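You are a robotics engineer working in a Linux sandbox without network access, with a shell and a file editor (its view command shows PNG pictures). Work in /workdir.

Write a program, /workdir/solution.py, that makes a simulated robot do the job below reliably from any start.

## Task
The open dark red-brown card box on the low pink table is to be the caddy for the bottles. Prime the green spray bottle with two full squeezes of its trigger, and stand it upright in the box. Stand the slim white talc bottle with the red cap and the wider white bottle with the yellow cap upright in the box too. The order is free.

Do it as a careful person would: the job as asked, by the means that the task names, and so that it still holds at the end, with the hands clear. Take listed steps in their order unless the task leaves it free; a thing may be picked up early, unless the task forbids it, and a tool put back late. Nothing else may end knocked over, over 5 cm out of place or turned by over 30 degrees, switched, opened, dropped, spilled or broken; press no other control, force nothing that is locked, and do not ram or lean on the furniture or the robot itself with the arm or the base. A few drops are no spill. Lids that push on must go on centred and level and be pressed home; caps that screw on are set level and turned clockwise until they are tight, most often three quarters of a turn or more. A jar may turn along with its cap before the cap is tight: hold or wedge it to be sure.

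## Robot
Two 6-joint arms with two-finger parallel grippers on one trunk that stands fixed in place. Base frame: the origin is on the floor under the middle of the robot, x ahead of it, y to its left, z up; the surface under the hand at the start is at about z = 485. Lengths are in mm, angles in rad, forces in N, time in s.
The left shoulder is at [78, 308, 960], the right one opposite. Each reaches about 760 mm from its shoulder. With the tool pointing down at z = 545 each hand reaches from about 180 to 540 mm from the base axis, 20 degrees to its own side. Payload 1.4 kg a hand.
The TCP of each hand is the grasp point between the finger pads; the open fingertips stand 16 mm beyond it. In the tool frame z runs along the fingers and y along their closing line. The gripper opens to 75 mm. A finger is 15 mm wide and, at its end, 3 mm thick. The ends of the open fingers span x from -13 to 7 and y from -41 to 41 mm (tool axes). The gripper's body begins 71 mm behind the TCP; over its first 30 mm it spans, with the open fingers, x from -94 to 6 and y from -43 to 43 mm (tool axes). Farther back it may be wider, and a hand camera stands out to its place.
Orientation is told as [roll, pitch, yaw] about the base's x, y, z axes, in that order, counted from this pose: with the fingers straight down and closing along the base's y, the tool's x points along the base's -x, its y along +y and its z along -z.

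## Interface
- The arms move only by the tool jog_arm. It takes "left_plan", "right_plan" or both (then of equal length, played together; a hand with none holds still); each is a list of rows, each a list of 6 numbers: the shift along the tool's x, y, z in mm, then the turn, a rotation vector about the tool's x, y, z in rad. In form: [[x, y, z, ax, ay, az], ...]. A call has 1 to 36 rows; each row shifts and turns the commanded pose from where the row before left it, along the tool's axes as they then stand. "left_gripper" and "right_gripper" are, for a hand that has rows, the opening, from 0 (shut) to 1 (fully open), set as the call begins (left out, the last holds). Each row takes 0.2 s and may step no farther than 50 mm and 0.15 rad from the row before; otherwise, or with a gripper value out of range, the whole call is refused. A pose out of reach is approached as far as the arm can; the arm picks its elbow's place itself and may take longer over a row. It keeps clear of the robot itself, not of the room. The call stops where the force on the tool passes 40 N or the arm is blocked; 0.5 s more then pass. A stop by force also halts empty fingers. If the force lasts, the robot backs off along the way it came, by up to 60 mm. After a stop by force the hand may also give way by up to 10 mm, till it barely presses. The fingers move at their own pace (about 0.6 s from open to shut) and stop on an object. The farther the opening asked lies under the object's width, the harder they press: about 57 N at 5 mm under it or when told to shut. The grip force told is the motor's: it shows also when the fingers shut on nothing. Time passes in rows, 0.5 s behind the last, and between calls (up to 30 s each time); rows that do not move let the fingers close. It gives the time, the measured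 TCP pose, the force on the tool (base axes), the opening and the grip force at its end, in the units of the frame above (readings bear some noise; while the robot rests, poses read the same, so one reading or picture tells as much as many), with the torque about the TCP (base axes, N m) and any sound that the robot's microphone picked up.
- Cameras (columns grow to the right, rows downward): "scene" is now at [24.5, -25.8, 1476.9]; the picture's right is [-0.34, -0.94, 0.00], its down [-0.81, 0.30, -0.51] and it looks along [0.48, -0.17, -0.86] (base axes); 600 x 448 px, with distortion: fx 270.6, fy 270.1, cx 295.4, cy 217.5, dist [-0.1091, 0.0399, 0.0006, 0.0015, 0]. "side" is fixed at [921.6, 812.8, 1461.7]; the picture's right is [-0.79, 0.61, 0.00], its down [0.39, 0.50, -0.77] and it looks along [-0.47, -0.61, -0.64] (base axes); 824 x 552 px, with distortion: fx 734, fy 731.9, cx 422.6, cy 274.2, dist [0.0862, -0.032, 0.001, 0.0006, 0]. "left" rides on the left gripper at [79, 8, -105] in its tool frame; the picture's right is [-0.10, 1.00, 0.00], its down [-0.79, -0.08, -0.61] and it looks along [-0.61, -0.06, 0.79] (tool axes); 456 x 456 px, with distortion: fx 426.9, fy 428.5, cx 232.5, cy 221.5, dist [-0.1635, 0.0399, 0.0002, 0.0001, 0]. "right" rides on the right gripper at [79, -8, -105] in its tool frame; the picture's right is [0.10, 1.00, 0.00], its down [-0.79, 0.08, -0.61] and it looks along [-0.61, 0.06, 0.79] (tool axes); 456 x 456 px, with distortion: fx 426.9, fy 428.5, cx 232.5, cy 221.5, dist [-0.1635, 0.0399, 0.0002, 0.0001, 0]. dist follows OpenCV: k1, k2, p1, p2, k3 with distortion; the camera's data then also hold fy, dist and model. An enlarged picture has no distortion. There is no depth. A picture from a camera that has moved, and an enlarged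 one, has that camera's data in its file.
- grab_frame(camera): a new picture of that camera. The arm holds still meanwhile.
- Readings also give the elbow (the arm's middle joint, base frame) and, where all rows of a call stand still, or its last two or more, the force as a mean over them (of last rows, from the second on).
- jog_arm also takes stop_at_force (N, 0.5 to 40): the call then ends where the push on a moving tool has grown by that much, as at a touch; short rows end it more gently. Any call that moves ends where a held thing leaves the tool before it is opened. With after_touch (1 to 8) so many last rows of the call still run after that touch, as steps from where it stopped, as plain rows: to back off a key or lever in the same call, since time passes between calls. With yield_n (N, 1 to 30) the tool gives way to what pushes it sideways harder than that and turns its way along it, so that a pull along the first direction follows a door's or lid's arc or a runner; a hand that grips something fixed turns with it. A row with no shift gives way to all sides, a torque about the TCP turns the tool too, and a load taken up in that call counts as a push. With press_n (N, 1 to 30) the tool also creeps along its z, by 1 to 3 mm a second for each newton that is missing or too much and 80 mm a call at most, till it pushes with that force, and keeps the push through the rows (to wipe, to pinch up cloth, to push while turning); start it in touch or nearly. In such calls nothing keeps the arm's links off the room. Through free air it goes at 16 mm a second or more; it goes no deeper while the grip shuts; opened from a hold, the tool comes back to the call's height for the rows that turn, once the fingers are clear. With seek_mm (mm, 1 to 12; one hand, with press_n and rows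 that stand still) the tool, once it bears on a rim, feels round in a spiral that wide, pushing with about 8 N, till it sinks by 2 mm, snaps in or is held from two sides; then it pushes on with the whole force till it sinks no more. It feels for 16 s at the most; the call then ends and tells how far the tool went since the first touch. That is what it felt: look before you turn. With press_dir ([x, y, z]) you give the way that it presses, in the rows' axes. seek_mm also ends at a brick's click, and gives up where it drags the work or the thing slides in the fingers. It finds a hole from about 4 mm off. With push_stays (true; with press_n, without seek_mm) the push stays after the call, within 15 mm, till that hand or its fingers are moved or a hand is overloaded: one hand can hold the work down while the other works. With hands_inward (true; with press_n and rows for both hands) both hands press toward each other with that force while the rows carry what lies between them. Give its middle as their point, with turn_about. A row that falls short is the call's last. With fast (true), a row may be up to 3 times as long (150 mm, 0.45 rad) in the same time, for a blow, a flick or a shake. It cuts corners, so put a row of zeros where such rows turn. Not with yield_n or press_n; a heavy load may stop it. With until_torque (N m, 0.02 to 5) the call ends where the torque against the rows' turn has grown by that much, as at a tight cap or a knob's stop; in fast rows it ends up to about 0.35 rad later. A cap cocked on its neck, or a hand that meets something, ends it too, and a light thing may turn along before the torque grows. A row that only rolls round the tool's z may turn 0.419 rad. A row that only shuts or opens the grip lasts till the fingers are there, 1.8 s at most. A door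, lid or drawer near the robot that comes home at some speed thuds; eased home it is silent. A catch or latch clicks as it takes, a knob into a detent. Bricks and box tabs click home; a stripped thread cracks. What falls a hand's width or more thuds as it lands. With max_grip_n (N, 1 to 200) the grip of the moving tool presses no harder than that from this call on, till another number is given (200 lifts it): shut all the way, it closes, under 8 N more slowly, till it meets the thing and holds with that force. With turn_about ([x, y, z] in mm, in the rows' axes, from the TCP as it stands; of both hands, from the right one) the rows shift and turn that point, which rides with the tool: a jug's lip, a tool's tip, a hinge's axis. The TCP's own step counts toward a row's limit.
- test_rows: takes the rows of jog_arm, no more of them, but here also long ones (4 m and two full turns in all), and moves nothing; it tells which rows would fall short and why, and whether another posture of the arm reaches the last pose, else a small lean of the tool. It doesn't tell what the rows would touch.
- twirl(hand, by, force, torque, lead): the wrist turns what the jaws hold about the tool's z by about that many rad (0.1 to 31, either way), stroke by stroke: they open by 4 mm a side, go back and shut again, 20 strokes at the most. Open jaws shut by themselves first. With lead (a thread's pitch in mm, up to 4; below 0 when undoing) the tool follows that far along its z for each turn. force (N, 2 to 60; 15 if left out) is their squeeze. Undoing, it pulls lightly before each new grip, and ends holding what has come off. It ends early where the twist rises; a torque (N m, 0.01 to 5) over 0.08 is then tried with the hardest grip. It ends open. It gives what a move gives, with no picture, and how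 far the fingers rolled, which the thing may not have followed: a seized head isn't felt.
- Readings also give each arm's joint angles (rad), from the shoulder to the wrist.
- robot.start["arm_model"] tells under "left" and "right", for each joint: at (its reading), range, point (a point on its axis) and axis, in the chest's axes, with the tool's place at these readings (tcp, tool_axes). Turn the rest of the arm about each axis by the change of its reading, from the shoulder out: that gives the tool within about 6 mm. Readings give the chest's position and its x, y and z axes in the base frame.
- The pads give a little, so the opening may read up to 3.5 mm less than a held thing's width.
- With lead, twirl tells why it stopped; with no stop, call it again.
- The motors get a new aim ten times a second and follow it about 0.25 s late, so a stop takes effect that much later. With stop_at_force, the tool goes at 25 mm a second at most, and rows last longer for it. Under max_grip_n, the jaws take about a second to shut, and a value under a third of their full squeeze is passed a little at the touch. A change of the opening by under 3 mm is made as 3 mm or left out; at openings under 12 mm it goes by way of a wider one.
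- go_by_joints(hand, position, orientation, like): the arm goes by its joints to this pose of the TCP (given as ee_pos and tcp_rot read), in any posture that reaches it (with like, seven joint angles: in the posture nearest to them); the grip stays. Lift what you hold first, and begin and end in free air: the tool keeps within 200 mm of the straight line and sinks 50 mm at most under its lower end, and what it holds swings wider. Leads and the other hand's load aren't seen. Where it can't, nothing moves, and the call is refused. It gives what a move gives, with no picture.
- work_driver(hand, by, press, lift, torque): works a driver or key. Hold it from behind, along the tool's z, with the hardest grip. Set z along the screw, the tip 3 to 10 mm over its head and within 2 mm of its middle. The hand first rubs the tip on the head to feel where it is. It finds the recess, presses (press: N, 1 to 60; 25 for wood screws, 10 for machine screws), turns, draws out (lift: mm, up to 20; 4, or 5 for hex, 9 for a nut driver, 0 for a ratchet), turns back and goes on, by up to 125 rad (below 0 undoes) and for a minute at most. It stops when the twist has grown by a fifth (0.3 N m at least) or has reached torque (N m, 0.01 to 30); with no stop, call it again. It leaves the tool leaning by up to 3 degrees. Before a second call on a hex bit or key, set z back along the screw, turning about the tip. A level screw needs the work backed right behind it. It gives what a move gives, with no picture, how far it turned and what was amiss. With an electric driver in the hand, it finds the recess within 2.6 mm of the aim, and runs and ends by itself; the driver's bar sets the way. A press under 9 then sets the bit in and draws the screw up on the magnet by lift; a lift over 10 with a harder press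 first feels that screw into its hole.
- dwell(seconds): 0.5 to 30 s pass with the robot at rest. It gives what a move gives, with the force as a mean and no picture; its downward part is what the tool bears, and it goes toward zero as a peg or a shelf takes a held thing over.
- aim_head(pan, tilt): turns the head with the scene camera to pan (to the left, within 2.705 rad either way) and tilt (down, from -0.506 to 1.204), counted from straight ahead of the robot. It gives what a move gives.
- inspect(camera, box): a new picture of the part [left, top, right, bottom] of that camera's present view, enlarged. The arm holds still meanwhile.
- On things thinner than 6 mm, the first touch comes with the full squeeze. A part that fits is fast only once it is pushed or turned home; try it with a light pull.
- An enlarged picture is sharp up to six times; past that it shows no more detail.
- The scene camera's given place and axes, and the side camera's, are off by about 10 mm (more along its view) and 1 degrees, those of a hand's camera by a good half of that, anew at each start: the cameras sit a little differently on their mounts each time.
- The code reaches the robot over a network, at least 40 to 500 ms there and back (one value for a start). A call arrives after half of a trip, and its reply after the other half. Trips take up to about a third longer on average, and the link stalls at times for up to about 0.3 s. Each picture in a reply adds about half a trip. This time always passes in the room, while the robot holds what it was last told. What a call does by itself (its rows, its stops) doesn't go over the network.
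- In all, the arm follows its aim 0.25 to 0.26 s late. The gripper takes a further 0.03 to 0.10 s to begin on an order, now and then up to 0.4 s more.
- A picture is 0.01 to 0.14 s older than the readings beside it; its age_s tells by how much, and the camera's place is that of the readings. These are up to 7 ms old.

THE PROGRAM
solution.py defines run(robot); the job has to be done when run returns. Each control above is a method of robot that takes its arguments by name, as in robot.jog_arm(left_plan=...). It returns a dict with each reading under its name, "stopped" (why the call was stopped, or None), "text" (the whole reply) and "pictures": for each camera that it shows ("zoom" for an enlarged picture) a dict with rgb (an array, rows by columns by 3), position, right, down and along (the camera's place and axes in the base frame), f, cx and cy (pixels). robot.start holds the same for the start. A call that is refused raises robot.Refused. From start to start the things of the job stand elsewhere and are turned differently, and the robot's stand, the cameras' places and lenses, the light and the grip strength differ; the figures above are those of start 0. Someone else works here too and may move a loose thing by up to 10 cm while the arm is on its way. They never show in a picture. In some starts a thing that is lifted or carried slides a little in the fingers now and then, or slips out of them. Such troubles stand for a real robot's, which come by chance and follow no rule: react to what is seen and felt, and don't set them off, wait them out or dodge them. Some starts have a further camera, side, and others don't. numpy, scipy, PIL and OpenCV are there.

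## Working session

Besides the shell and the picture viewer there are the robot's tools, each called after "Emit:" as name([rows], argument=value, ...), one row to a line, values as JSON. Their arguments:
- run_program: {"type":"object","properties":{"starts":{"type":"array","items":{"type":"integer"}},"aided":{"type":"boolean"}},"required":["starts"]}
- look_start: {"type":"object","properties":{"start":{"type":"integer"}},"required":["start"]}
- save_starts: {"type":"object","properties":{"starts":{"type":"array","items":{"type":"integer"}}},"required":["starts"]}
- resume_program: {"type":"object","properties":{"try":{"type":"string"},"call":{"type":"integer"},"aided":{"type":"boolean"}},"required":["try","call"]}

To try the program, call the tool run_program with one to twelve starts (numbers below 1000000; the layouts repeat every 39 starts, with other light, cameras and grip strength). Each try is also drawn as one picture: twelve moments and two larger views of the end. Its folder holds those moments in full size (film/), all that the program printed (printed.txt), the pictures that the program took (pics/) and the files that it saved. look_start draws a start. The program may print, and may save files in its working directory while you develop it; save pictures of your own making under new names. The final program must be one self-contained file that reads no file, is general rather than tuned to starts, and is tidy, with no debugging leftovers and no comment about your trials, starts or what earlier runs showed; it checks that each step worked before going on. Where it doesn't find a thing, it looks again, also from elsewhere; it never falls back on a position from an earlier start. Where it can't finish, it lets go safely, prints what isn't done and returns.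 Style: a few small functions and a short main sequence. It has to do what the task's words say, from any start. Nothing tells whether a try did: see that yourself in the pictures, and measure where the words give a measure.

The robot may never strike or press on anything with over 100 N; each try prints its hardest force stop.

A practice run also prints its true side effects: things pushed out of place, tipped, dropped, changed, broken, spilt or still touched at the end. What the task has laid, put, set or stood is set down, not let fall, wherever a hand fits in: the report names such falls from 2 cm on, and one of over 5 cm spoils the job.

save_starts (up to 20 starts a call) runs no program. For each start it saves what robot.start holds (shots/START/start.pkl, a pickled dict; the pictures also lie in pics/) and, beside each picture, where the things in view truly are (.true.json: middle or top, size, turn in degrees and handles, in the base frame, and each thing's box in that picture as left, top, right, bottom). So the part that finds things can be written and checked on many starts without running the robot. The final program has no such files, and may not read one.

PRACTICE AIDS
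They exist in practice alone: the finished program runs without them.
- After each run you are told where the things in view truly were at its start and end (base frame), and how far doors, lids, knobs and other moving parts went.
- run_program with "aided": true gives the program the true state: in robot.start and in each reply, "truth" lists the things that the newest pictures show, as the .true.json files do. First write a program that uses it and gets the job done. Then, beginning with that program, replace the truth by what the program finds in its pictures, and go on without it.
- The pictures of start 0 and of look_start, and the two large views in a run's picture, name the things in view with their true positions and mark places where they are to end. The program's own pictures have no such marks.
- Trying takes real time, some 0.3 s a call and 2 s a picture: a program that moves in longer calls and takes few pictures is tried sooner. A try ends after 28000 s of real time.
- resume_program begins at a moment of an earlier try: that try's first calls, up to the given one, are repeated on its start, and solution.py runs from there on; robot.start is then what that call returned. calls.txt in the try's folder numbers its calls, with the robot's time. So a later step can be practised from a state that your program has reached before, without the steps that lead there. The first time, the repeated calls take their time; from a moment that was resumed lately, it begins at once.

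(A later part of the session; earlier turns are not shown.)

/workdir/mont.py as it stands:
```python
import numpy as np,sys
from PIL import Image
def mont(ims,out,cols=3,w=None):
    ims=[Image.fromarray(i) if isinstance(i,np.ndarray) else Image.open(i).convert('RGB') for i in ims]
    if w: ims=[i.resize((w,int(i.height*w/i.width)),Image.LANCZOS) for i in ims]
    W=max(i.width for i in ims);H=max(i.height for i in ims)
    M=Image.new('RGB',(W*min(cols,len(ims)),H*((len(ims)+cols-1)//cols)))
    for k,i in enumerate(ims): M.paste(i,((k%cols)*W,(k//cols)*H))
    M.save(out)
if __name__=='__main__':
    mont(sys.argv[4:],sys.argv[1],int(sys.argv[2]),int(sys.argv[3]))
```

View /workdir/pics/z.png

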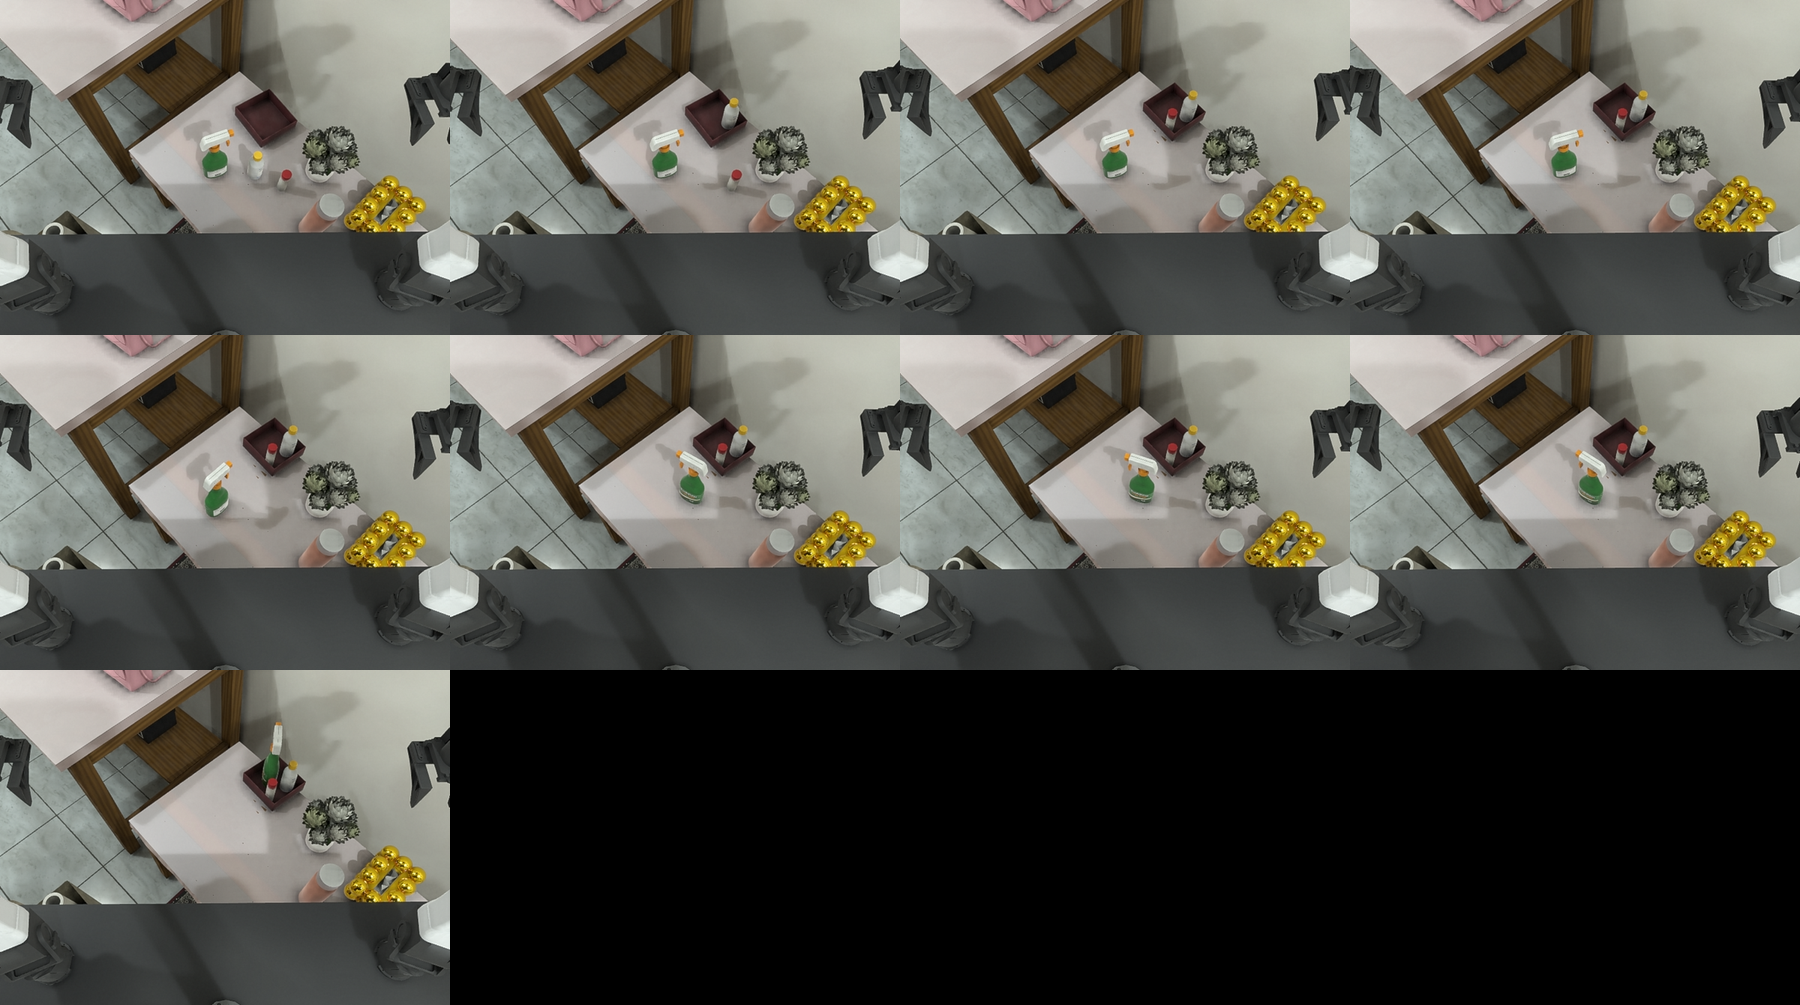

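```bash
cd /workdir; python - <<'E'
from mont import mont
fs=['runs/036_start448/pics/%s_right.png'%n for n in '051 070 081 087 093 096 106 118 139'.split()]
mont(fs,'pics/z2.png',5,360)
E
awk '$1>=60 && $1<=118' runs/036_start448/calls.txt | tr '\n' ';' ; ls runs/036_start448/film
```

```text
60 154.9 s jog_arm;61 155.4 s grab_frame;62 157.4 s jog_arm;63 158.6 s jog_arm;64 166.1 s jog_arm;65 168.3 s jog_arm;66 168.7 s grab_frame;67 177.3 s jog_arm;68 185.4 s jog_arm;69 187.4 s jog_arm;70 187.8 s grab_frame;71 190.1 s jog_arm;72 192.4 s jog_arm;73 192.8 s grab_frame;74 195.3 s jog_arm;75 196.4 s jog_arm;76 199.0 s jog_arm;77 200.1 s jog_arm;78 203.1 s jog_arm;79 210.1 s jog_arm;80 212.2 s jog_arm;81 212.7 s grab_frame;82 215.3 s jog_arm;83 216.7 s jog_arm;84 218.1 s jog_arm;85 219.4 s jog_arm;86 220.8 s jog_arm;87 222.1 s jog_arm;88 223.4 s jog_arm;89 224.8 s jog_arm;90 226.7 s jog_arm;91 228.7 s jog_arm;92 229.1 s grab_frame;93 230.9 s jog_arm;94 232.3 s jog_arm;95 233.7 s jog_arm;96 235.0 s jog_arm;97 236.4 s jog_arm;98 237.7 s jog_arm;99 239.1 s jog_arm;100 240.5 s jog_arm;101 241.6 s jog_arm;102 242.7 s jog_arm;103 243.9 s jog_arm;104 245.0 s jog_arm;105 246.2 s jog_arm;106 247.4 s jog_arm;107 248.9 s jog_arm;108 250.8 s jog_arm;109 254.2 s jog_arm;110 256.1 s jog_arm;111 256.6 s grab_frame;112 261.1 s jog_arm;113 265.0 s jog_arm;114 266.5 s aim_head;115 266.9 s inspect;116 274.8 s jog_arm;117 275.2 s grab_frame;118 280.0 s jog_arm;00_0s.png
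01_28s.png
02_68s.png
03_100s.png
04_126s.png
05_166s.png
06_210s.png
07_265s.png
08_337s.png
09_446s.png
10_556s.png
11_684s.png
```

View /workdir/pics/z2.png

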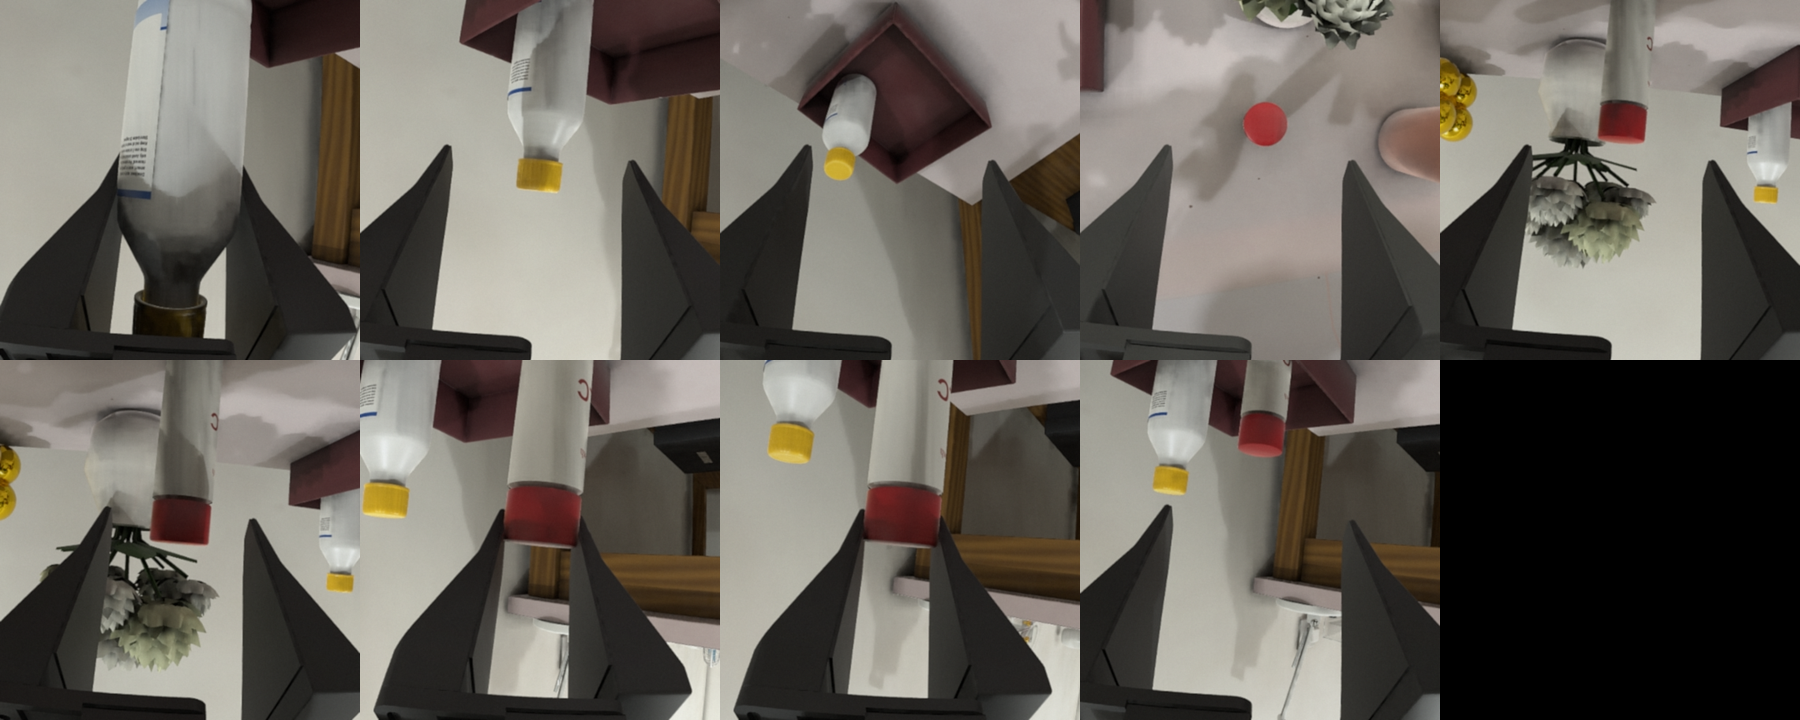

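```bash
cd /workdir; cp solution.py old/solution_036_final.py; cat build.sh; cat src/debug.py; cat src/job.py
```

```text
#!/bin/bash
cd /workdir; cat src/kin.py src/cam.py src/vis.py src/hand.py src/plan.py src/job.py > solution.py
[ "$1" = final ] || cat src/debug.py >> solution.py
python -c "import ast;ast.parse(open('solution.py').read())" && wc -l solution.py


# ======== development only
import pickle,time
np.set_printoptions(suppress=True,linewidth=200,precision=1)
_N={'talc':'talc bottle','wide':'micellar water bottle','box':'keepsake box','spray':'water spray bottle','flask':'vacuum flask','posy':'white silk posy'}
class _D: n=0;truth={};t=0;pics=[];calls=0;last=None;trig=None
def _log(*a): open('log.txt','a').write('%4d %5.0f '%(_D.calls,_D.t)+' '.join(str(x) for x in a)+'\n')
def _draw(v,items,tag):
    im=(255*(v.rgb/255.)**.75).astype(np.uint8)
    for n,T,c in items:
        if n in SHAPES:
            for p in v.project(rim(v,n,T)[0]): cv2.circle(im,tuple(p.round().astype(int).tolist()),1 if c[0]==0 else 0,c,-1)
        else: cv2.polylines(im,[(v.project(outline(v,apply(T,rings((165,80)))))*16).round().astype(np.int32)],True,c,1,cv2.LINE_AA,4)
    _D.n+=1;cv2.putText(im,'%d %s'%(_D.n,tag),(4,16),0,.5,(255,255,0),1)
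    cv2.imwrite('v%02d.jpg'%_D.n,im[...,::-1])
class _Robot:
    def __init__(s,r): s.r=r;s.start=r.start;s.Refused=r.Refused
    def __getattr__(s,k):
        def f(**a):
            r=getattr(s.r,k)(**a);_D.calls+=1;_D.t=r.get('t',_D.t) or _D.t
            if k=='jog_arm': _D.last=r
            for t in r.get('truth') or []: _D.truth[t['name']]=t
            if r.get('stopped'): _log('STOPPED',r['stopped'][:90],[(s,r[s+'_ee_pos'],r[s+'_finger_gap']) for s in BASE],[l for l in r['text'].split('\n') if 'sound' in l or 'thud' in l])
            elif 'thud' in r['text'] or 'short' in r['text'] or 'sound' in r['text']: _log('TEXT',[l[:200] for l in r['text'].split('\n') if 'thud' in l or 'short' in l or 'sound' in l])
            if r.get('pictures'): _D.pic=list(r['pictures'].values())[0]
            return r
        return f
def _wrap(cls,name):
    def deco(g):
        f=getattr(cls,name);setattr(cls,name,lambda *a,**k:g(f,*a,**k))
    return deco
_track=track
def track(view,name,T,spread):
    out=_track(view,name,T,spread);_D.fit=(view,name,T,spread,out);return out
def _err(n,T):
    t=_D.truth.get(_N[n])
    if not t: return '' if upright(T) else 'LEAN %.0f'%np.degrees(np.arccos(T[2,2]))
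    c=apply(T,np.array([[-8.3*(n=='spray'),0,{'spray':112,'talc':55,'wide':68}.get(n,0)]]))[0,:2]
    return 'err %s'%(c-t['centre'][:2])+(' yaw %.0f'%((np.degrees(np.arctan2(T[1,0],T[0,0]))-t['yaw']+90)%180-90) if n in('box','spray') else '')+('' if upright(T) else ' LEAN %.0f'%np.degrees(np.arccos(T[2,2])))
def _lean(n):
    a,b=_D.truth.get(_N[n]),_D.truth.get({'talc':'talc bottle cap','wide':'lid','spray':'water spray bottle trigger'}[n])
    if not(a and b): return '?'
    d=np.subtract(b['centre'],a['centre'])
    return 'z %.0f '%(a['centre'][2]-TABLE-{'talc':53,'wide':66,'spray':112}[n])+('%.0f deg'%(np.degrees(np.arctan2(norm(d[:2]),d[2]))-24.5*(n=='spray')))
@_wrap(Hand,'check_hold')
def _(f,h,view):
    H=h.hold;hid=view.hidden.copy();f(h,view);v,n,T0,S,F=_D.fit;hid,view.hidden=view.hidden,hid
    _draw(v,[(n,T0,(255,0,255)),(n,F.pose,(0,255,255))],'hold q%.2f'%F.match)
    pickle.dump((_D.pic,v.pose,n,T0,S,h.gap,h.load,v.hidden),open('s%02d.pkl'%_D.n,'wb'));view.hidden=hid
    d=step_between(inv(H),inv(F.pose)@h.pose)
    _log(' hold',_D.n,n,'q %.2f m %.1f'%(F.match,F.move@inv(S)@F.move),d[:3],np.degrees(d[3:]),'gap',h.gap)
@_wrap(Hand,'sight')
def _(f,h,name,T,*a,**k):
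    R=f(h,name,T,*a,**k)
    v,n,T0,S,(T1,x,c,q)=_D.fit
    _draw(v,[(name,T0,(255,0,255)),(name,T1,(0,255,255))],'%s %s q%.2f'%(h.side,name,q))
    pickle.dump((_D.pic,v.pose,name,T0,S,h.gap,h.load,v.hidden),open('s%02d.pkl'%_D.n,'wb'))
    _log(' sight',_D.n,h.side[0],name,'UNSEEN' if R is None else '','q %.2f m %.1f s %.1f'%(q,x@inv(S)@x,np.sqrt(np.linalg.eigvalsh(c[:2,:2]).max())),x[:3],np.degrees(x[3:]),'E',np.degrees(h.error[:6]),h.error[6:],_err(name,T if R is None else R))
    return R
@_wrap(Job,'overview')
def _(f,j):
    v=f(j);_D.over=(v,_D.pic,dict(_D.truth));return v
@_wrap(Job,'pin_down')
def _(f,j,name,view):
    pic=_D.over[1] if view is _D.over[0] else _D.pic;n=_D.n
    f(j,name,view)
    if _D.n>n:
        _draw(view,[(name,T,(0,255,255)) for T in spot(view,name)],'first '+name);pickle.dump((pic,view.pose,dict(_D.truth),view.hidden),open('n%02d.pkl'%_D.n,'wb'))
    _log('pin',_D.n,name,name in j.things and (j.things[name][:2,3].round(),_err(name,j.things[name])))
@_wrap(Job,'survey')
def _(f,j):
    f(j);view,pic,truth=_D.over
    _draw(view,[(n,T,(0,255,255)) for n,T in j.things.items()],'map')
    pickle.dump((pic,view.pose,truth,view.hidden),open('n%02d.pkl'%_D.n,'wb'))
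    _log('map',_D.n,*['|%s %s %s'%(n,T[:2,3].round(),_err(n,T)) for n,T in j.things.items()])
def _desc(h,T):
    return '%s t%.0f h%.0f z%.0f'%(h.side[0],np.degrees(np.arctan2(-T[2,0],-T[2,2])),np.degrees((np.arctan2(-T[0,1],T[1,1])-np.arctan2(*(T[:3,3]-BASE[h.side])[1::-1])+np.pi)%(2*np.pi)-np.pi),T[2,3]-TABLE)
@_wrap(Job,'next_step')
def _(f,j):
    t=time.process_time();st=f(j)
    _log('STEP %.0fs'%(time.process_time()-t),st and '%s %s %s'%(st.action,st.name,_desc(st.hand,spun(j.things[st.name],[st.spin])[0]@st.grasp.pose)+(' askew %.0f'%np.degrees(st.spin) if st.name=='spray' else '')));return st
@_wrap(Job,'close_in')
def _(f,j,st,**k):
    T=f(j,st,**k);h,name=st.hand,st.name
    _log(' at',step_between(T,h.pose)[:3],'ease %.0f'%np.degrees(norm(step_between(spun(j.things[name],[st.spin])[0]@st.grasp.pose,T)[3:])));_draw(_raw(h),[(name,j.things[name],(0,255,255))],'at');return T
def _raw(h):
    v=View(h.robot.grab_frame(camera=h.side)['pictures'][h.side]);v.pose=h.pose@h.mount@h.camera;return v
@_wrap(Hand,'grip')
def _(f,h,gap,*a,**k):
    f(h,gap,*a,**k)
    if gap==0:
        _draw(_raw(h),[],'shut %.1f'%h.gap)
        _log(' grip',h.gap,_D.last[h.side+'_gripper_force'],'trig',_D.truth.get('water spray bottle trigger',{}).get('now'))
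@_wrap(Hand,'lower')
def _(f,h,goal,*a,**k):
    tr=[];fo=h.follow
    def g(*a): fo(*a);tr.append('%.0f/%.0f'%(h.pose[2,3]-goal[2,3],_D.last[h.side+'_wrist_force'][2]))
    h.follow=g
    try: r=f(h,goal,*a,**k);tr.append('-> %.0f'%r)
    finally: del h.follow;_log(' lower',_desc(h,goal),*tr,'xy',(h.pose-goal)[:2,3],'gap',h.gap)
    _draw(_raw(h),[],'down');_log(' lean',_lean(h.load));return r
@_wrap(Hand,'follow')
def _(f,h,path,pace):
    f(h,path,pace)
    open('lead.txt','a').write('%d %s %.0f q %s lead %s miss %s\n'%(_D.calls,h.side[0],pace,h.q.round(2).tolist(),(1000*(inverse(h.side,h.aim)-h.q)).round().astype(int).tolist(),step_between(h.tool(path[-1]),h.pose)[:3]))
_way=Layout.way
def _w(L,h,goal):
    t=time.process_time();w=list(_way(L,h,goal));_log('  way',h.side[0],h.load,_desc(h,goal),goal[:2,3].round(),'room',[round(r) for _,r in w],('lean %.0f foot %.0f'%(np.degrees(np.arccos(min((h.tool(p)@h.hold)[:,2,2].min() for p,_ in w).clip(-1,1))),max((h.tool(p)@h.hold)[:,2,3].max() for p,_ in w)-TABLE) if h.load else ''),'%.1fs'%(time.process_time()-t));return w
Layout.way=_w
@_wrap(Job,'set_down')
def _(f,j,*a,**k):
    _D.job=j;f(j,*a,**k)
@_wrap(Hand,'lower')
def _(f,h,goal):
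    r=f(h,goal);n=h.load
    if 'keepsake box' in _D.truth and _N[n] in _D.truth and 'box' in _D.job.things:
        p=np.array([[-8.3*(n=='spray'),0,{'spray':112,'talc':55,'wide':68}[n]]])
        _log('ABS',n,_desc(h,goal),np.subtract(_D.truth[_N[n]]['centre'],_D.truth['keepsake box']['centre'])[:2]-apply(h.pose@h.hold,p)[0,:2]+_D.job.things['box'][:2,3])
    return r
_require=require
def require(c,m):
    if not c: _log('TROUBLE',m)
    _require(c,m)
_run=run
def run(robot):
    _run(_Robot(robot));_log('END')


# ---------------------------------------------------------------- the job

SQUEEZES, ROUNDS, PATIENCE = 2, 20, 3
UNDER_THE_TRUNK = [(220, -200), (190, -300), (240, 40)]
ELSEWHERE = [(380, -320), (300, 250), (500, -100), (550, 250)]
VERGES, OFF_THE_RIM, EASINGS = (125, 200), (0, 12, 22), np.radians([0, -3, 3, -6, 6])


class Job:
    """What is known of the table and what has been done so far, with the steps that do the rest."""

    def __init__(self, robot):
        self.robot, self.hands = robot, [Hand(robot, side) for side in BASE]
        self.things, self.spots, self.verge, self.head_error = {}, [], VERGES[0], None
        self.squeezes, self.stowed, self.upset, self.patience = 0, set(), set(), PATIENCE
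        self.unsearched, self.last_pick, self.taken_from = {"flask"}, None, None

    @property
    def layout(self):
        return Layout(self.hands, self.things, self.spots, self.verge)

    def travel(self, hand, goal):
        for path, room in self.layout.way(hand, goal):
            if np.ptp(path, axis=0).max() > 0.01:
                hand.follow(path, np.clip(room, 1.5 * SLOW, BRISK))
                require(apart(hand.pose, hand.tool(path[-1])) < 45, f"the {hand.side} hand doesn't get where it should")
                hand.slide(hand.tool(path[-1]), within=6)

    def park(self, but=None):
        for hand in self.hands:
            if hand is not but and apart(hand.pose, hand.rest) > 50:
                self.travel(hand, hand.rest)

    def face(self, point, hand=None, lowest=0, nearest=280):
        """Bring a hand, the nearer one unless told, to a good viewpoint on the point; give that hand."""
        hand = hand or self.hands[int(point[1] < 100)]
        self.park(but=hand)
        self.travel(hand, self.layout.viewpoint(hand, np.maximum(point, [190, -np.inf, 0]), lowest, nearest))
        return hand

    def sees(self, hand, name, astray=3):
        """Whether the hand's camera finds the thing about where it should be; if so, its pose is updated."""
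        T = hand.sight(name, self.things[name], astray)
        if T is not None:
            self.things[name] = T
        return T is not None

    def finds(self, hand, name):
        """The same, from a good viewpoint; an empty hand keeps far enough from the box to see all of it."""
        nearest = 400 if name == "box" and not (hand and hand.load) else 280
        return self.sees(self.face(centre_of(self.things[name], name), hand, nearest=nearest), name)

    def overview(self):
        """The head camera's view of the table, its place corrected by how large the box looks."""
        self.park()
        self.robot.aim_head(pan=0, tilt=1.15)
        camera = self.robot.start["pictures"]["scene"]
        middle, half = np.array([camera["cx"], camera["cy"]]), camera["f"] * np.array([0.66, 0.49])
        box = np.r_[np.maximum(middle - half, 0), np.minimum(middle + half, camera["rgb"].shape[1::-1])]
        view = View(self.robot.inspect(camera="scene", box=box.astype(int).tolist())["pictures"]["zoom"])
        view.hide(PLATE)
        if self.head_error is None and (found := detect(view, "box", next(stances("box")))):
            self.head_error = (TABLE - found.pose[2, 3]) / view.pose[2, 2]
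        view.pose = view.pose @ pose([0, 0, self.head_error or 0])
        return view

    def note(self, name, T):
        self.things[name] = T
        if all(norm(T[:2, 3] - other) > 20 for other in self.spots):
            self.spots.append(T[:2, 3])

    def pin_down(self, name, view):
        """Settle where and how a thing stands from this view and a second, near one; forget it if it isn't there."""
        spotted = list(spot(view, name))
        guesses = spotted + [self.things[name]] if name in self.things else spotted
        if not guesses:
            return
        self.things[name] = guesses[0]
        hand = self.face(np.mean([centre_of(T, name) for T in guesses], 0))
        views = view, hand.view()
        self.things[name] = max(guesses + list(spot(views[1], name)), key=lambda T: likelihood(views, name, T))
        if self.sees(hand, name, astray=20):
            self.note(name, self.things[name])
            if upright(self.things[name]):
                self.upset.discard(name)
        else:
            del self.things[name]

    def survey(self):
        """Map the table with the head camera, and with the hands' cameras where that doesn't do."""
        view, needed = self.overview(), {"box", *BOTTLES}
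        seen = {name: next(spot(view, name), None) for name in SHAPES} | {"posy": detect_posy(view)}
        standing = {name: T for name, T in seen.items() if T is not None and upright(T)}
        for name, T in standing.items():
            self.note(name, T)
            if name in self.stowed and (tipped := leaning(view, name, T)) is not None:
                self.things[name] = tipped
                self.upset.add(name)
        for hand in self.hands:
            if hand.doubt is ERROR_SPREAD and "box" in standing:
                require(self.finds(hand, "box"), "the box isn't where it was")
        for name in sorted(needed - set(standing) | self.upset):
            if name in self.upset or name not in self.things or not self.finds(None, name):
                self.pin_down(name, view)
        for points, sought in ((UNDER_THE_TRUNK, needed | self.unsearched), (ELSEWHERE, needed)):
            for x, y in points:
                if missing := sought - set(self.things):
                    view = self.face([x, y, TABLE + 100], lowest=TABLE + 350).view()
                    for name in sorted(missing):
                        self.pin_down(name, view)
        self.unsearched = set()

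    def stands_in_box(self, name):
        return ({name, "box"} <= set(self.things) and upright(self.things[name])
                and np.all(np.abs((inv(self.things["box"]) @ self.things[name])[:2, 3]) <= BOX_INSIDE))

    def left_over(self):
        """The bottles that haven't been set down in the box, or don't stand there any more."""
        return [name for name in BOTTLES if name not in self.stowed or not self.stands_in_box(name)]

    def next_step(self):
        """The first step of a plan for the bottles that are left; if need be, one in the box is moved for them."""
        known = [name for name in BOTTLES if {name, "box"} <= set(self.things)]
        names = [name for name in known if name in self.left_over()]
        for more in [[]] + [[name] for name in known if names and name not in names]:
            for self.verge in VERGES:
                if step := self.layout.plan(names + more, self.squeezes < SQUEEZES)[1]:
                    return step
        return None

    def target(self, step):
        """The hand's pose for the step's grasp on the bottle as last seen, turned a little if the arm needs that."""
        hand, name, grasp, spins = step.hand, step.name, step.grasp, step.spin + EASINGS
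        targets = spun(self.things[name], spins) @ grasp.pose
        costs = self.layout.grasp_cost(hand, name, grasp, targets)
        best = np.argmin(costs + askew_cost(grasp, spins) + (EASINGS / 0.015) ** 2)
        require(costs[best] < 2 * TOO_DEAR, f"the {TITLES[name]} is out of reach that way")
        return targets[best]

    def approach(self, step):
        """Come to within sight and a straight way of the grasp."""
        require(self.finds(step.hand, step.name), f"the {TITLES[step.name]} isn't where it was")
        self.travel(step.hand, self.target(step) @ pose(step.grasp.away * STAND_OFF))

    def close_in(self, step, astray=3):
        """Bring the open fingers round the bottle, looking at it on the way; give the pose aimed at."""
        hand, name, grasp = step.hand, step.name, step.grasp
        for back in (45, 0):
            require(self.sees(hand, name, astray), f"the {TITLES[name]} isn't where it was")
            target = self.target(step)
            goal, hand.way_out = (target @ pose(grasp.away * far) for far in (back, STAND_OFF))
            if back:
                hand.grip(grasp.opening)
            hand.slide(goal, within=1.5)
            miss = step_between(goal, hand.pose)
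            require(norm(miss[:3]) < 6 and norm(miss[3:]) < 0.1 + back / 500, f"the hand doesn't get to the {TITLES[name]}")
        return target

    def squeeze(self, hand):
        """Press the trigger home and let it go, the hand giving way so that the finger behind the collar stays put."""
        tailward = np.sign(dot(hand.pose[:3, 1], self.things["spray"][:3, 0]))
        hand.grip(65)
        hand.grip(0, force=30, aside=6 * tailward)
        pressed = hand.gap
        hand.grip(75, aside=-6 * tailward)
        require(40 < pressed < 55, f"the trigger wasn't pressed home: the fingers stopped {pressed:.0f} mm apart")

    def prime(self, step):
        self.approach(step)
        while self.squeezes < SQUEEZES:
            self.close_in(step, astray=10 if self.squeezes else 3)
            self.squeeze(step.hand)
            self.squeezes += 1
            step.hand.back_out()

    def pick(self, step):
        hand, name, grasp = step.hand, step.name, step.grasp
        self.approach(step)
        miss = step_between(self.close_in(step), hand.pose) * [1, 0, 1, 0, 1, 0]
        hand.grip(0)
        require(abs(hand.gap - grasp.width) < 6, f"the fingers didn't get the {TITLES[name]}")
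        self.last_pick, self.taken_from, lifted = grasp, self.things.pop(name), HOVER @ hand.pose
        self.stowed.discard(name)
        hand.take_up(name, inv(stepped(grasp.pose, miss)))
        hand.slide(lifted, within=8)

    def hover(self, hand, places, fees=0):
        """Carry the bottle to above the one of these places that suits the arm best, and give that place."""
        places = spun(places, SPINS[hand.load])
        costs = self.layout.grasp_cost(hand, hand.load, self.last_pick, places @ inv(hand.hold))
        require(costs.min(initial=np.inf) < 2 * TOO_DEAR, f"there is no room to put the {TITLES[hand.load]} down")
        costs += np.reshape(fees, (-1, 1)) + norm(places[..., :2, 3] - self.taken_from[:2, 3], axis=-1) / 50
        place = places.reshape(-1, 4, 4)[np.argmin(costs)]
        self.travel(hand, HOVER @ place @ inv(hand.hold))
        return place

    def hover_over_box(self, hand, slot):
        """The same for a slot of the box, or for another one if that has turned out much harder to reach."""
        box, (others, fees) = self.things["box"], self.layout.slots(hand.load, last=False)
        return inv(box) @ self.hover(hand, np.vstack([box @ slot[None], others]), np.r_[0, fees + TOO_DEAR / 2])

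    def set_down(self, hand, *places, leeway=30):
        """Let go of the bottle at the first of these places where it comes down all the way."""
        name = hand.load
        for place in places:
            goal = place @ inv(hand.hold)
            hand.slide(HOVER @ goal, within=3)
            if -20 < hand.lower(goal) < leeway:
                break
            hand.slide(HOVER @ goal, within=5)
            hand.check_hold(hand.view())
        else:
            raise Trouble(f"the {TITLES[name]} didn't come down where it should")
        hand.relax()
        hand.load, hand.way_out, self.things[name] = None, hand.pose @ pose(self.last_pick.away * STAND_OFF), place
        hand.grip(self.last_pick.opening)
        hand.back_out()
        require(self.sees(hand, name, astray=8), f"the {TITLES[name]} doesn't stand where it was put")

    def shift(self, step):
        self.pick(step)
        place = self.hover(step.hand, step.place[None])
        step.hand.check_hold(step.hand.view())
        self.set_down(step.hand, place)

    def stow(self, step):
        """The heavy spray bottle would swing if the hand leant over to see the box, so it is looked at beforehand."""
        hand = step.hand
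        require(self.finds(hand, "box"), "the box isn't where it was")
        self.pick(step)
        slot = self.hover_over_box(hand, step.place)
        if not self.sees(hand, "box") and step.name != "spray":
            require(self.finds(hand, "box"), "the box isn't where it was")
            slot = self.hover_over_box(hand, step.place)
        inward = -np.r_[slot[:2, 3], 0] / (norm(slot[:2, 3]) + 1)
        self.set_down(hand, *self.things["box"] @ pose(np.outer(OFF_THE_RIM, inward)) @ slot)
        self.stowed.add(step.name)

    def do(self, step):
        """Carry a step out. After a failure the bottle is looked at closely, and that grasp is less liked."""
        tried = self.target(step)
        try:
            getattr(self, step.action)(step)
        except (Trouble, ValueError, self.robot.Refused):
            step.hand.mishaps.append(tried)
            step.hand.doubt = ERROR_SPREAD
            self.upset.add(step.name)
            raise

    def let_go(self):
        """Stand a held bottle on the table, and draw the hands away from the things."""
        for hand in self.hands:
            if hand.load:
                hand.grip(0)
                hand.slide(pose(40 * UP) @ hand.pose, within=8)
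            if hand.load and hand.gap > 12:
                hand.check_hold(hand.view())
                self.set_down(hand, self.hover(hand, *self.layout.stations(hand.load)), leeway=80)
            hand.load = None
            if hand.gap < 73:
                hand.grip(min(hand.gap + 25, 75))
            hand.back_out()

    def advance(self):
        """With empty hands, map the table afresh and do the next step; look again if none is found for what is left."""
        self.let_go()
        self.survey()
        if step := self.next_step():
            self.do(step)
        else:
            self.patience = self.patience - 1 if self.left_over() else 0

    def withdraw(self):
        self.let_go()
        self.park()

    def report(self):
        if self.squeezes < SQUEEZES:
            print(f"Not done: the spray bottle has had {self.squeezes} of its {SQUEEZES} squeezes.")
        for name in self.left_over():
            print(f"Not done: the {TITLES[name]} hasn't been stood in the box.")


def attempt(robot, action):
    """Run an action, and print what went wrong if it doesn't run through."""
    try:
        action()
    except (Trouble, ValueError, RuntimeError, robot.Refused) as trouble:
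        print("Trouble:", trouble)


def run(robot):
    job = Job(robot)
    for _ in range(ROUNDS):
        if job.patience:
            attempt(robot, job.advance)
    attempt(robot, job.withdraw)
    job.report()
```

```bash
cd /workdir; ./build.sh; cat src/hand.py
```

```text
1402 solution.py


# ---------------------------------------------------------------- one hand

ERROR_SPREAD = np.diag([0.015, 0.015, 0.02, 0.045, 0.045, 0.045, 15, 15, 5]) ** 2
ERROR_DRIFT = np.diag([0.002, 0.002, 0.002, 0.005, 0.005, 0.005, 2, 2, 1.2]) ** 2
FRICTION = np.array([0.003, 0.01, 0.004, 0.004, 0.005, 0.004])
GIVE_UNDER_SPRAY = np.array([0, 0.07, 0.1, 0.53, 0.55, 0.4]) / 1000  # rad for each mm of lever
NUDGES = 1e-4 * np.eye(6)
BRISK, SLOW = 40, 14


class Hand:
    """One arm with its gripper and camera. Its error is six joint offsets and a shift, learnt from the pictures."""

    def __init__(self, robot, side):
        self.robot, self.side = robot, side
        self.reading, self.gap = read_pose(robot.start, side), robot.start[side + "_finger_gap"]
        self.aim, self.drag = self.reading, np.zeros(6)
        self.error, self.doubt, self.learnt_at = np.zeros(9), ERROR_SPREAD, self.q
        self.low, self.high = LOW, HIGH
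        view = View(robot.start["pictures"][side])
        self.camera = view.pose = inv(self.reading) @ view.pose
        self.finger_maps, self.mount = finger_edges(view), np.eye(4)
        self.load = self.hold = self.way_out = None
        self.mishaps = []
        self.rest = pose([330, 1.4 * BASE[side][1], 920], TOOL_DOWN)

    def joints(self, T):
        return inverse(self.side, pose(-self.error[6:]) @ T) - self.error[:6]

    def tool(self, q, change=0):
        error = self.error + change
        return pose(error[6:]) @ forward(self.side, q + error[:6])

    @property
    def q(self):
        return inverse(self.side, self.reading)

    @property
    def pose(self):
        return self.tool(self.q)

    def margins(self, q):
        return np.minimum(q - self.low, self.high - q)

    def note_ends(self, text):
        """A joint whose reading is off meets its end early; from then on it is kept short of that."""
        q, ended = self.q, np.array([f"joint {number} at its end" in text for number in range(1, 7)])
        self.low = np.where(ended & (q < LOW + 0.25), q + SPARE_RANGE, self.low)
        self.high = np.where(ended & (q > HIGH - 0.25), q - SPARE_RANGE, self.high)

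    def reach(self, poses):
        """Joint angles for poses; where a joint is at its end, the position is kept rather than the turn."""
        wanted, weights = self.joints(poses), np.array([1, 1, 1, 40, 40, 40])
        q = wanted.clip(self.low, self.high)
        for _ in range(4 if (q != wanted).any() else 0):
            tool = self.tool(q)
            slopes = np.stack([step_between(tool, self.tool(q + nudge)) * weights / 1e-4 for nudge in NUDGES], -1)
            slopes *= ((q > self.low) & (q < self.high))[..., None, :]
            change = np.linalg.pinv(slopes) @ (step_between(tool, poses) * weights)[..., None]
            q = (q + change[..., 0].clip(-0.2, 0.2)).clip(self.low, self.high)
        return q

    def levers(self, q, point=(0, 0, 0, 1)):
        """By how many mm each joint lifts a point of the hand for a rad."""
        return np.stack([(self.tool(q + nudge) - self.tool(q))[..., 2, :] @ point / 1e-4 for nudge in NUDGES], -1)

    def give(self, q):
        """How far the joints give under the load; only the spray bottle is heavy enough to count."""
        return GIVE_UNDER_SPRAY * self.levers(q, self.hold @ [0, 0, 70, 1]) if self.load == "spray" else 0 * q

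    def borne(self):
        """The joint angles that the arm has to be told to stay where it is with its load."""
        return self.q + self.drag + self.give(self.q)

    def jog(self, rows, **options):
        """Play rows, and keep account of the pose that the arm has been told."""
        for part in np.split(np.array(rows, float), range(36, len(rows), 36)):
            reply = self.robot.jog_arm(**{self.side + "_plan": part.tolist()}, **options)
            cut_short = reply["stopped"] or "out of reach" in reply["text"]
            at_rest = self.robot.dwell(seconds=1.5) if cut_short else reply
            self.reading, self.gap = read_pose(at_rest, self.side), at_rest[self.side + "_finger_gap"]
            self.aim = forward(self.side, self.borne()) if cut_short or not self.load else reduce(stepped, part, self.aim)
            require(not reply["stopped"], f"the {self.side} arm was stopped: {reply['stopped']}")
            if cut_short:
                self.note_ends(reply["text"])
                break

    def grip(self, gap, force=200, aside=0):
        """Set the fingers' gap, while the hand moves aside along their closing line."""
        rows = [[0, aside / 2, 0, 0, 0, 0]] * 2 + [[0] * 6] * (5 if gap == 0 else 2)
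        self.jog(rows, max_grip_n=force, **{self.side + "_gripper": gap / 75})

    def line(self, A, B):
        """Joint angles along the straight way between two poses, as far as the joints go."""
        return self.reach(stepped(A, np.linspace(0, 1, 20)[:, None] * step_between(A, B)))

    def sweeps(self, first, last):
        """Joint angles on an easy arc between two postures and, if there is one, on an arc that steadies the load."""
        path = np.linspace(first, last, 50)
        yield path
        if self.load:
            poses = self.tool(path)
            axis = (poses @ self.hold)[:, :3, 2]
            wanted = np.linspace(axis[0], axis[-1], len(path))
            poses[:, :3, :3] = turn(np.cross(axis, wanted / norm(wanted, axis=1, keepdims=True))) @ poses[:, :3, :3]
            path = self.joints(poses)
            if self.margins(path).min() > -SPARE_RANGE and np.abs(np.diff(path, axis=0)).max() < 0.2:
                yield path

    def unease(self, poses):
        """The cost of a held bottle leaning and being high over the table at these poses of the hand."""
        if not self.load:
            return 0
        _, _, plumb, z = (poses @ self.hold)[:, 2].T
        return 12 * (1 - plumb) + ((z - TABLE) / 100) ** 2

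    def carried(self):
        """The balls that cover the held bottle, in the tool's frame."""
        return np.c_[apply(self.hold, BALLS[self.load][:, :3]), BALLS[self.load][:, 3]] if self.load else ()

    def follow(self, path, pace):
        """Run along a path of joint angles, the command leading by what the load and the joints' friction take up."""
        leads, commands = inverse(self.side, self.aim) - self.borne() + self.give(path), []
        for q, lead, change in zip(path, leads, np.diff(path, axis=0, prepend=[self.q])):
            self.drag = (self.drag + 1.5 * change).clip(-FRICTION, FRICTION)
            commands.append(q + lead + self.drag)
        if apart(self.tool(commands[-1]), self.tool(path[-1])) > 62:
            # An arm that ends far behind its command counts as blocked, so friction is left to hold it up.
            self.drag, pace = -FRICTION * np.tanh(leads[-1] / 0.02), pace / 2
            commands.append(path[-1] + leads[-1] + self.drag)
        self.command(commands, pace)

    def take_up(self, name, hold):
        """Begin to bear a bottle that the fingers have shut on."""
        self.load, self.hold, self.way_out = name, hold, None
        self.command([self.q + 0.8 * (self.borne() - self.q)], SLOW)

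    def relax(self):
        """Take the command back to where the arm is, so that it bears no load and won't spring up without one."""
        self.drag = np.zeros(6)
        self.command([self.q], SLOW / 2)

    def command(self, path, pace):
        """Tell the arm a path of joint angles, easing in and out, at up to pace mm a row."""
        path = np.vstack([inverse(self.side, self.aim), np.clip(path, self.low - SPARE_RANGE, self.high + SPARE_RANGE)])
        steps = step_between(forward(self.side, path[:-1]), forward(self.side, path[1:]))
        effort = np.r_[0, np.maximum(norm(steps[:, :3], axis=1), 330 * norm(steps[:, 3:], axis=1)).cumsum()] / pace
        eased = effort[-1] * (1 - np.cos(np.linspace(0, np.pi, int(1.6 * effort[-1]) + 2))) / 2
        poses = forward(self.side, np.stack([np.interp(eased, effort, q) for q in path.T], 1))
        self.jog(step_between(poses[:-1], poses[1:]))

    def slide(self, goal, within=2.0):
        """Go straight to the goal, then make up for what the soft joints fall short of it."""
        goal = self.tool(self.reach(goal))
        for count in range(6):
            if apart(self.pose, goal) < within + 0.6 * count:
                break
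            self.follow(self.line(self.pose, goal), SLOW)

    def back_out(self):
        """Draw the fingers away from a bottle that they are round, and open them fully."""
        goal, self.way_out = self.way_out, None
        if goal is not None:
            self.slide(goal, within=8)
        if self.gap < 73:
            self.grip(75)

    def lower(self, goal):
        """Sink in steps toward the goal until the hand follows no more, and give how far above the goal that was."""
        short = 0.0
        for count in range(40):
            height = self.pose[2, 3] - goal[2, 3]
            step = 10 if height > 22 else 4
            self.follow(self.line(self.pose, pose(UP * (height - step)) @ goal), SLOW)
            sunk = height - (self.pose[2, 3] - goal[2, 3])
            short = short + step - sunk if count and sunk < 0.6 * step else 0
            if short > 1.3 * step or height - sunk < -25:
                break
        return self.pose[2, 3] - goal[2, 3]

    def view(self):
        """A picture from the hand's camera, whose seat is checked against the open fingertips in it."""
        view = View(self.robot.grab_frame(camera=self.side)["pictures"][self.side])
        self.reading, view.pose = view.pose @ inv(self.camera), self.camera
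        if self.gap > 73:
            self.finger_maps = self.finger_maps + finger_edges(view)
            self.mount = mount_correction(view, self.finger_maps)
        view.pose = self.mount @ self.camera
        jaw = JAW - [0, (75 - self.gap) / 2, 0]
        view.hide(jaw, jaw * [1, -1, 1], PALM)
        view.pose = self.pose @ view.pose
        return view

    def check_hold(self, view):
        """See whether the held bottle has slid down or clearly swung between the pads, and blank it out of the view."""
        T, hinge, pads = self.pose @ self.hold, self.pose[:3, 1], self.pose[:3, 3]
        slide, swing = np.r_[12 * T[:3, 2], 0, 0, 0], 0.2 * np.r_[np.cross(hinge, centre_of(T, self.load) - pads), hinge]
        spread = np.diag([1.5, 1.5, 1.5, 0.01, 0.01, 0.01]) ** 2 + np.outer(slide, slide)
        slid, swung = track(view, self.load, T, spread), track(view, self.load, T, spread + np.outer(swing, swing))
        found = swung if swung.match > slid.match + 0.11 and norm(swung.move[3:]) > 0.1 else slid
        if found.match > CLEAR_MATCH:
            self.hold = inv(self.pose) @ found.pose
        view.hide(*(apply(self.pose @ self.hold, part) for _, part in SHAPES[self.load]))

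    def sight(self, name, T, astray):
        """Look for a thing that should be near T. Learn the arm's error from it and give its pose, or None."""
        view, centre, before = self.view(), centre_of(T, name), self.pose
        if self.load:
            self.check_hold(view)
        carried = inv(before) @ pose(centre)
        effect = np.stack([step_between(self.tool(self.q, change) @ carried, pose(centre)) / 1e-4
                           for change in 1e-4 * np.eye(9)], 1)
        doubt = self.doubt + ERROR_DRIFT * (1 + 5 * min(norm(self.q - self.learnt_at), 1.5))
        spread = effect @ doubt @ effect.T + looseness(name, T, astray)
        found = track(view, name, T, spread)
        if found.match < LEAST_MATCH or found.move @ inv(spread) @ found.move > 30:
            return None
        gain = doubt @ effect.T @ inv(spread)
        self.error, self.doubt = self.error + gain @ found.move, doubt - gain @ (spread - found.spread) @ gain.T
        self.learnt_at = self.q
        return resting(self.pose @ inv(before) @ found.pose, name, lowest(T, name))
```

Emit:
run_program(starts=[448,460], aided=true)

```text
start 448: the program ran to its end; ended at 604 s after 289 calls; force stops 0; side effects: none; picture: runs/037_start448/film.png
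truly, at the start (base frame, mm): water spray bottle trigger middle [477.0, -9.0, 665.0], turned to -0.0 degrees (shut 0.0, open 20.0); water spray bottle middle [466.0, 20.0, 597.0], turned 110.0 degrees; gift case top [658.0, -149.0, 489.0], turned 123.0 degrees; talc bottle middle [402.0, -188.0, 538.0], turned 122.0 degrees; micellar water bottle middle [453.0, -102.0, 551.0], turned 40.0 degrees; flask cap middle [263.0, -263.0, 703.0], turned 45.0 degrees; white silk posy middle [451.0, -310.0, 597.0], turned 45.0 degrees; vacuum flask middle [263.0, -263.0, 596.0], turned 45.0 degrees; talc bottle cap middle [402.0, -188.0, 585.0], turned 122.0 degrees; lid middle [453.0, -102.0, 612.0], turned 40.0 degrees; small vase middle [455.0, -314.0, 533.0], turned 45.0 degrees; bubble tissue box middle [297.0, -484.0, 533.0], turned 42.0 degrees; keepsake box middle [658.0, -149.0, 510.0], turned 123.0 degrees
truly, at the end (base frame, mm): water spray bottle trigger middle [642.0, -139.0, 669.0], turned to -0.0 degrees (shut 0.0, open 20.0); water spray bottle middle [672.0, -134.0, 601.0], turned 9.0 degrees; gift case top [658.0, -149.0, 489.0], turned 122.0 degrees; talc bottle middle [605.0, -141.0, 542.0], turned -178.0 degrees; micellar water bottle middle [649.0, -195.0, 555.0], turned 38.0 degrees; flask cap middle [263.0, -263.0, 703.0], turned 45.0 degrees; white silk posy middle [451.0, -310.0, 597.0], turned 45.0 degrees; vacuum flask middle [263.0, -263.0, 596.0], turned 45.0 degrees; bubble tissue box middle [297.0, -484.0, 533.0], turned 42.0 degrees; small vase middle [455.0, -314.0, 533.0], turned 45.0 degrees
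truly, parts that move: water spray bottle trigger turns from 0 (shut) to 20 (open) degrees: -0 at the start, -0 to 20 on the way, -0 at the end
Trouble: the spray bottle is out of reach that way
Trouble: the right arm was stopped: stopped in row 9 (right hand): the held thing left the tool; the commanded pose is now the measured one

start 460: the program ran to its end; ended at 444 s after 248 calls; force stops 0; side effects: none; picture: runs/037_start460/film.png
truly, at the start (base frame, mm): water spray bottle trigger middle [622.0, 71.0, 665.0], turned to -0.0 degrees (shut 0.0, open 20.0); water spray bottle middle [624.0, 102.0, 597.0], turned 86.0 degrees; gift case top [626.0, -185.0, 489.0], turned -100.0 degrees; talc bottle middle [245.0, -134.0, 538.0], turned 58.0 degrees; micellar water bottle middle [341.0, 41.0, 551.0], turned 82.0 degrees; white silk posy middle [392.0, -251.0, 597.0], turned 45.0 degrees; flask cap middle [204.0, -204.0, 703.0], turned 45.0 degrees; lid middle [341.0, 41.0, 612.0], turned 82.0 degrees; talc bottle cap middle [245.0, -134.0, 585.0], turned 58.0 degrees; vacuum flask middle [204.0, -204.0, 596.0], turned 45.0 degrees; small vase middle [396.0, -255.0, 533.0], turned 45.0 degrees; bubble tissue box middle [237.0, -424.0, 533.0], turned 42.0 degrees; keepsake box middle [626.0, -185.0, 510.0], turned -100.0 degrees
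truly, at the end (base frame, mm): water spray bottle trigger middle [623.0, -194.0, 669.0], turned to -0.0 degrees (shut 0.0, open 20.0); water spray bottle middle [650.0, -210.0, 601.0], turned -31.0 degrees; gift case top [628.0, -185.0, 489.0], turned -100.0 degrees; talc bottle middle [575.0, -220.0, 542.0], turned 98.0 degrees; micellar water bottle middle [598.0, -146.0, 555.0], turned -6.0 degrees; flask cap middle [204.0, -204.0, 703.0], turned 45.0 degrees; white silk posy middle [392.0, -251.0, 597.0], turned 45.0 degrees; bubble tissue box middle [237.0, -424.0, 533.0], turned 42.0 degrees; vacuum flask middle [204.0, -204.0, 596.0], turned 45.0 degrees; small vase middle [396.0, -255.0, 533.0], turned 45.0 degrees
truly, parts that move: water spray bottle trigger turns from 0 (shut) to 20 (open) degrees: -0 at the start, -0 to 20 on the way, -0 at the end
```

```bash
cd /workdir; cat > solution.py <<'E'
def run(robot):
    print(robot.start.get("t"), robot.start.get("right_ee_pos"))
    for cam in ("side", "scene"):
        r = robot.grab_frame(camera=cam)
        print(cam, [(t["name"], t["centre"]) for t in r.get("truth", []) if t["name"] in ("keepsake box", "gift case", "talc bottle", "micellar water bottle")])
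E
```

```text
(no output)
```

Emit:
resume_program(try="036_start448", call=81, aided=true)

```text
start 448: the program crashed; ended at 214 s after 1 calls; force stops 0; side effects: talc bottle/cap is still touched; picture: runs/038_start448/film.png
truly, at the start (base frame, mm): water spray bottle trigger middle [477.0, -9.0, 665.0], turned to -0.0 degrees (shut 0.0, open 20.0); water spray bottle middle [466.0, 20.0, 597.0], turned 110.0 degrees; gift case top [658.0, -149.0, 489.0], turned 123.0 degrees; talc bottle middle [402.0, -188.0, 538.0], turned 122.0 degrees; micellar water bottle middle [453.0, -102.0, 551.0], turned 40.0 degrees; flask cap middle [263.0, -263.0, 703.0], turned 45.0 degrees; white silk posy middle [451.0, -310.0, 597.0], turned 45.0 degrees; vacuum flask middle [263.0, -263.0, 596.0], turned 45.0 degrees; talc bottle cap middle [402.0, -188.0, 585.0], turned 122.0 degrees; lid middle [453.0, -102.0, 612.0], turned 40.0 degrees; small vase middle [455.0, -314.0, 533.0], turned 45.0 degrees; bubble tissue box middle [297.0, -484.0, 533.0], turned 42.0 degrees; keepsake box middle [658.0, -149.0, 510.0], turned 123.0 degrees
truly, at the end (base frame, mm): water spray bottle trigger middle [477.0, -9.0, 665.0], turned to -0.0 degrees (shut 0.0, open 20.0); water spray bottle middle [466.0, 20.0, 597.0], turned 110.0 degrees; gift case top [683.0, -174.0, 489.0], turned 124.0 degrees; talc bottle middle [591.0, -129.0, 584.0], turned -175.0 degrees; micellar water bottle middle [669.0, -220.0, 555.0], turned 32.0 degrees; talc bottle cap middle [590.0, -132.0, 630.0], turned -175.0 degrees; lid middle [669.0, -220.0, 616.0], turned 32.0 degrees; keepsake box middle [683.0, -174.0, 510.0], turned 124.0 degrees; white silk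 posy middle [451.0, -310.0, 597.0], turned 45.0 degrees; small vase middle [455.0, -314.0, 533.0], turned 45.0 degrees; vacuum flask middle [263.0, -263.0, 596.0], turned 45.0 degrees; flask cap middle [263.0, -263.0, 703.0], turned 45.0 degrees
truly, parts that move: water spray bottle trigger turns from 0 (shut) to 20 (open) degrees: -0 at the start, -0 to -0 on the way, -0 at the end
212.7 [586.5, -126.1, 652.9]
Traceback (most recent call last):
  File "solution.py", line 5, in run
    print(cam, [(t["name"], t["centre"]) for t in r.get("truth", []) if t["name"] in ("keepsake box", "gift case", "talc bottle", "micellar water bottle")])
                            ~^^^^^^^^^^
KeyError: 'centre'
```

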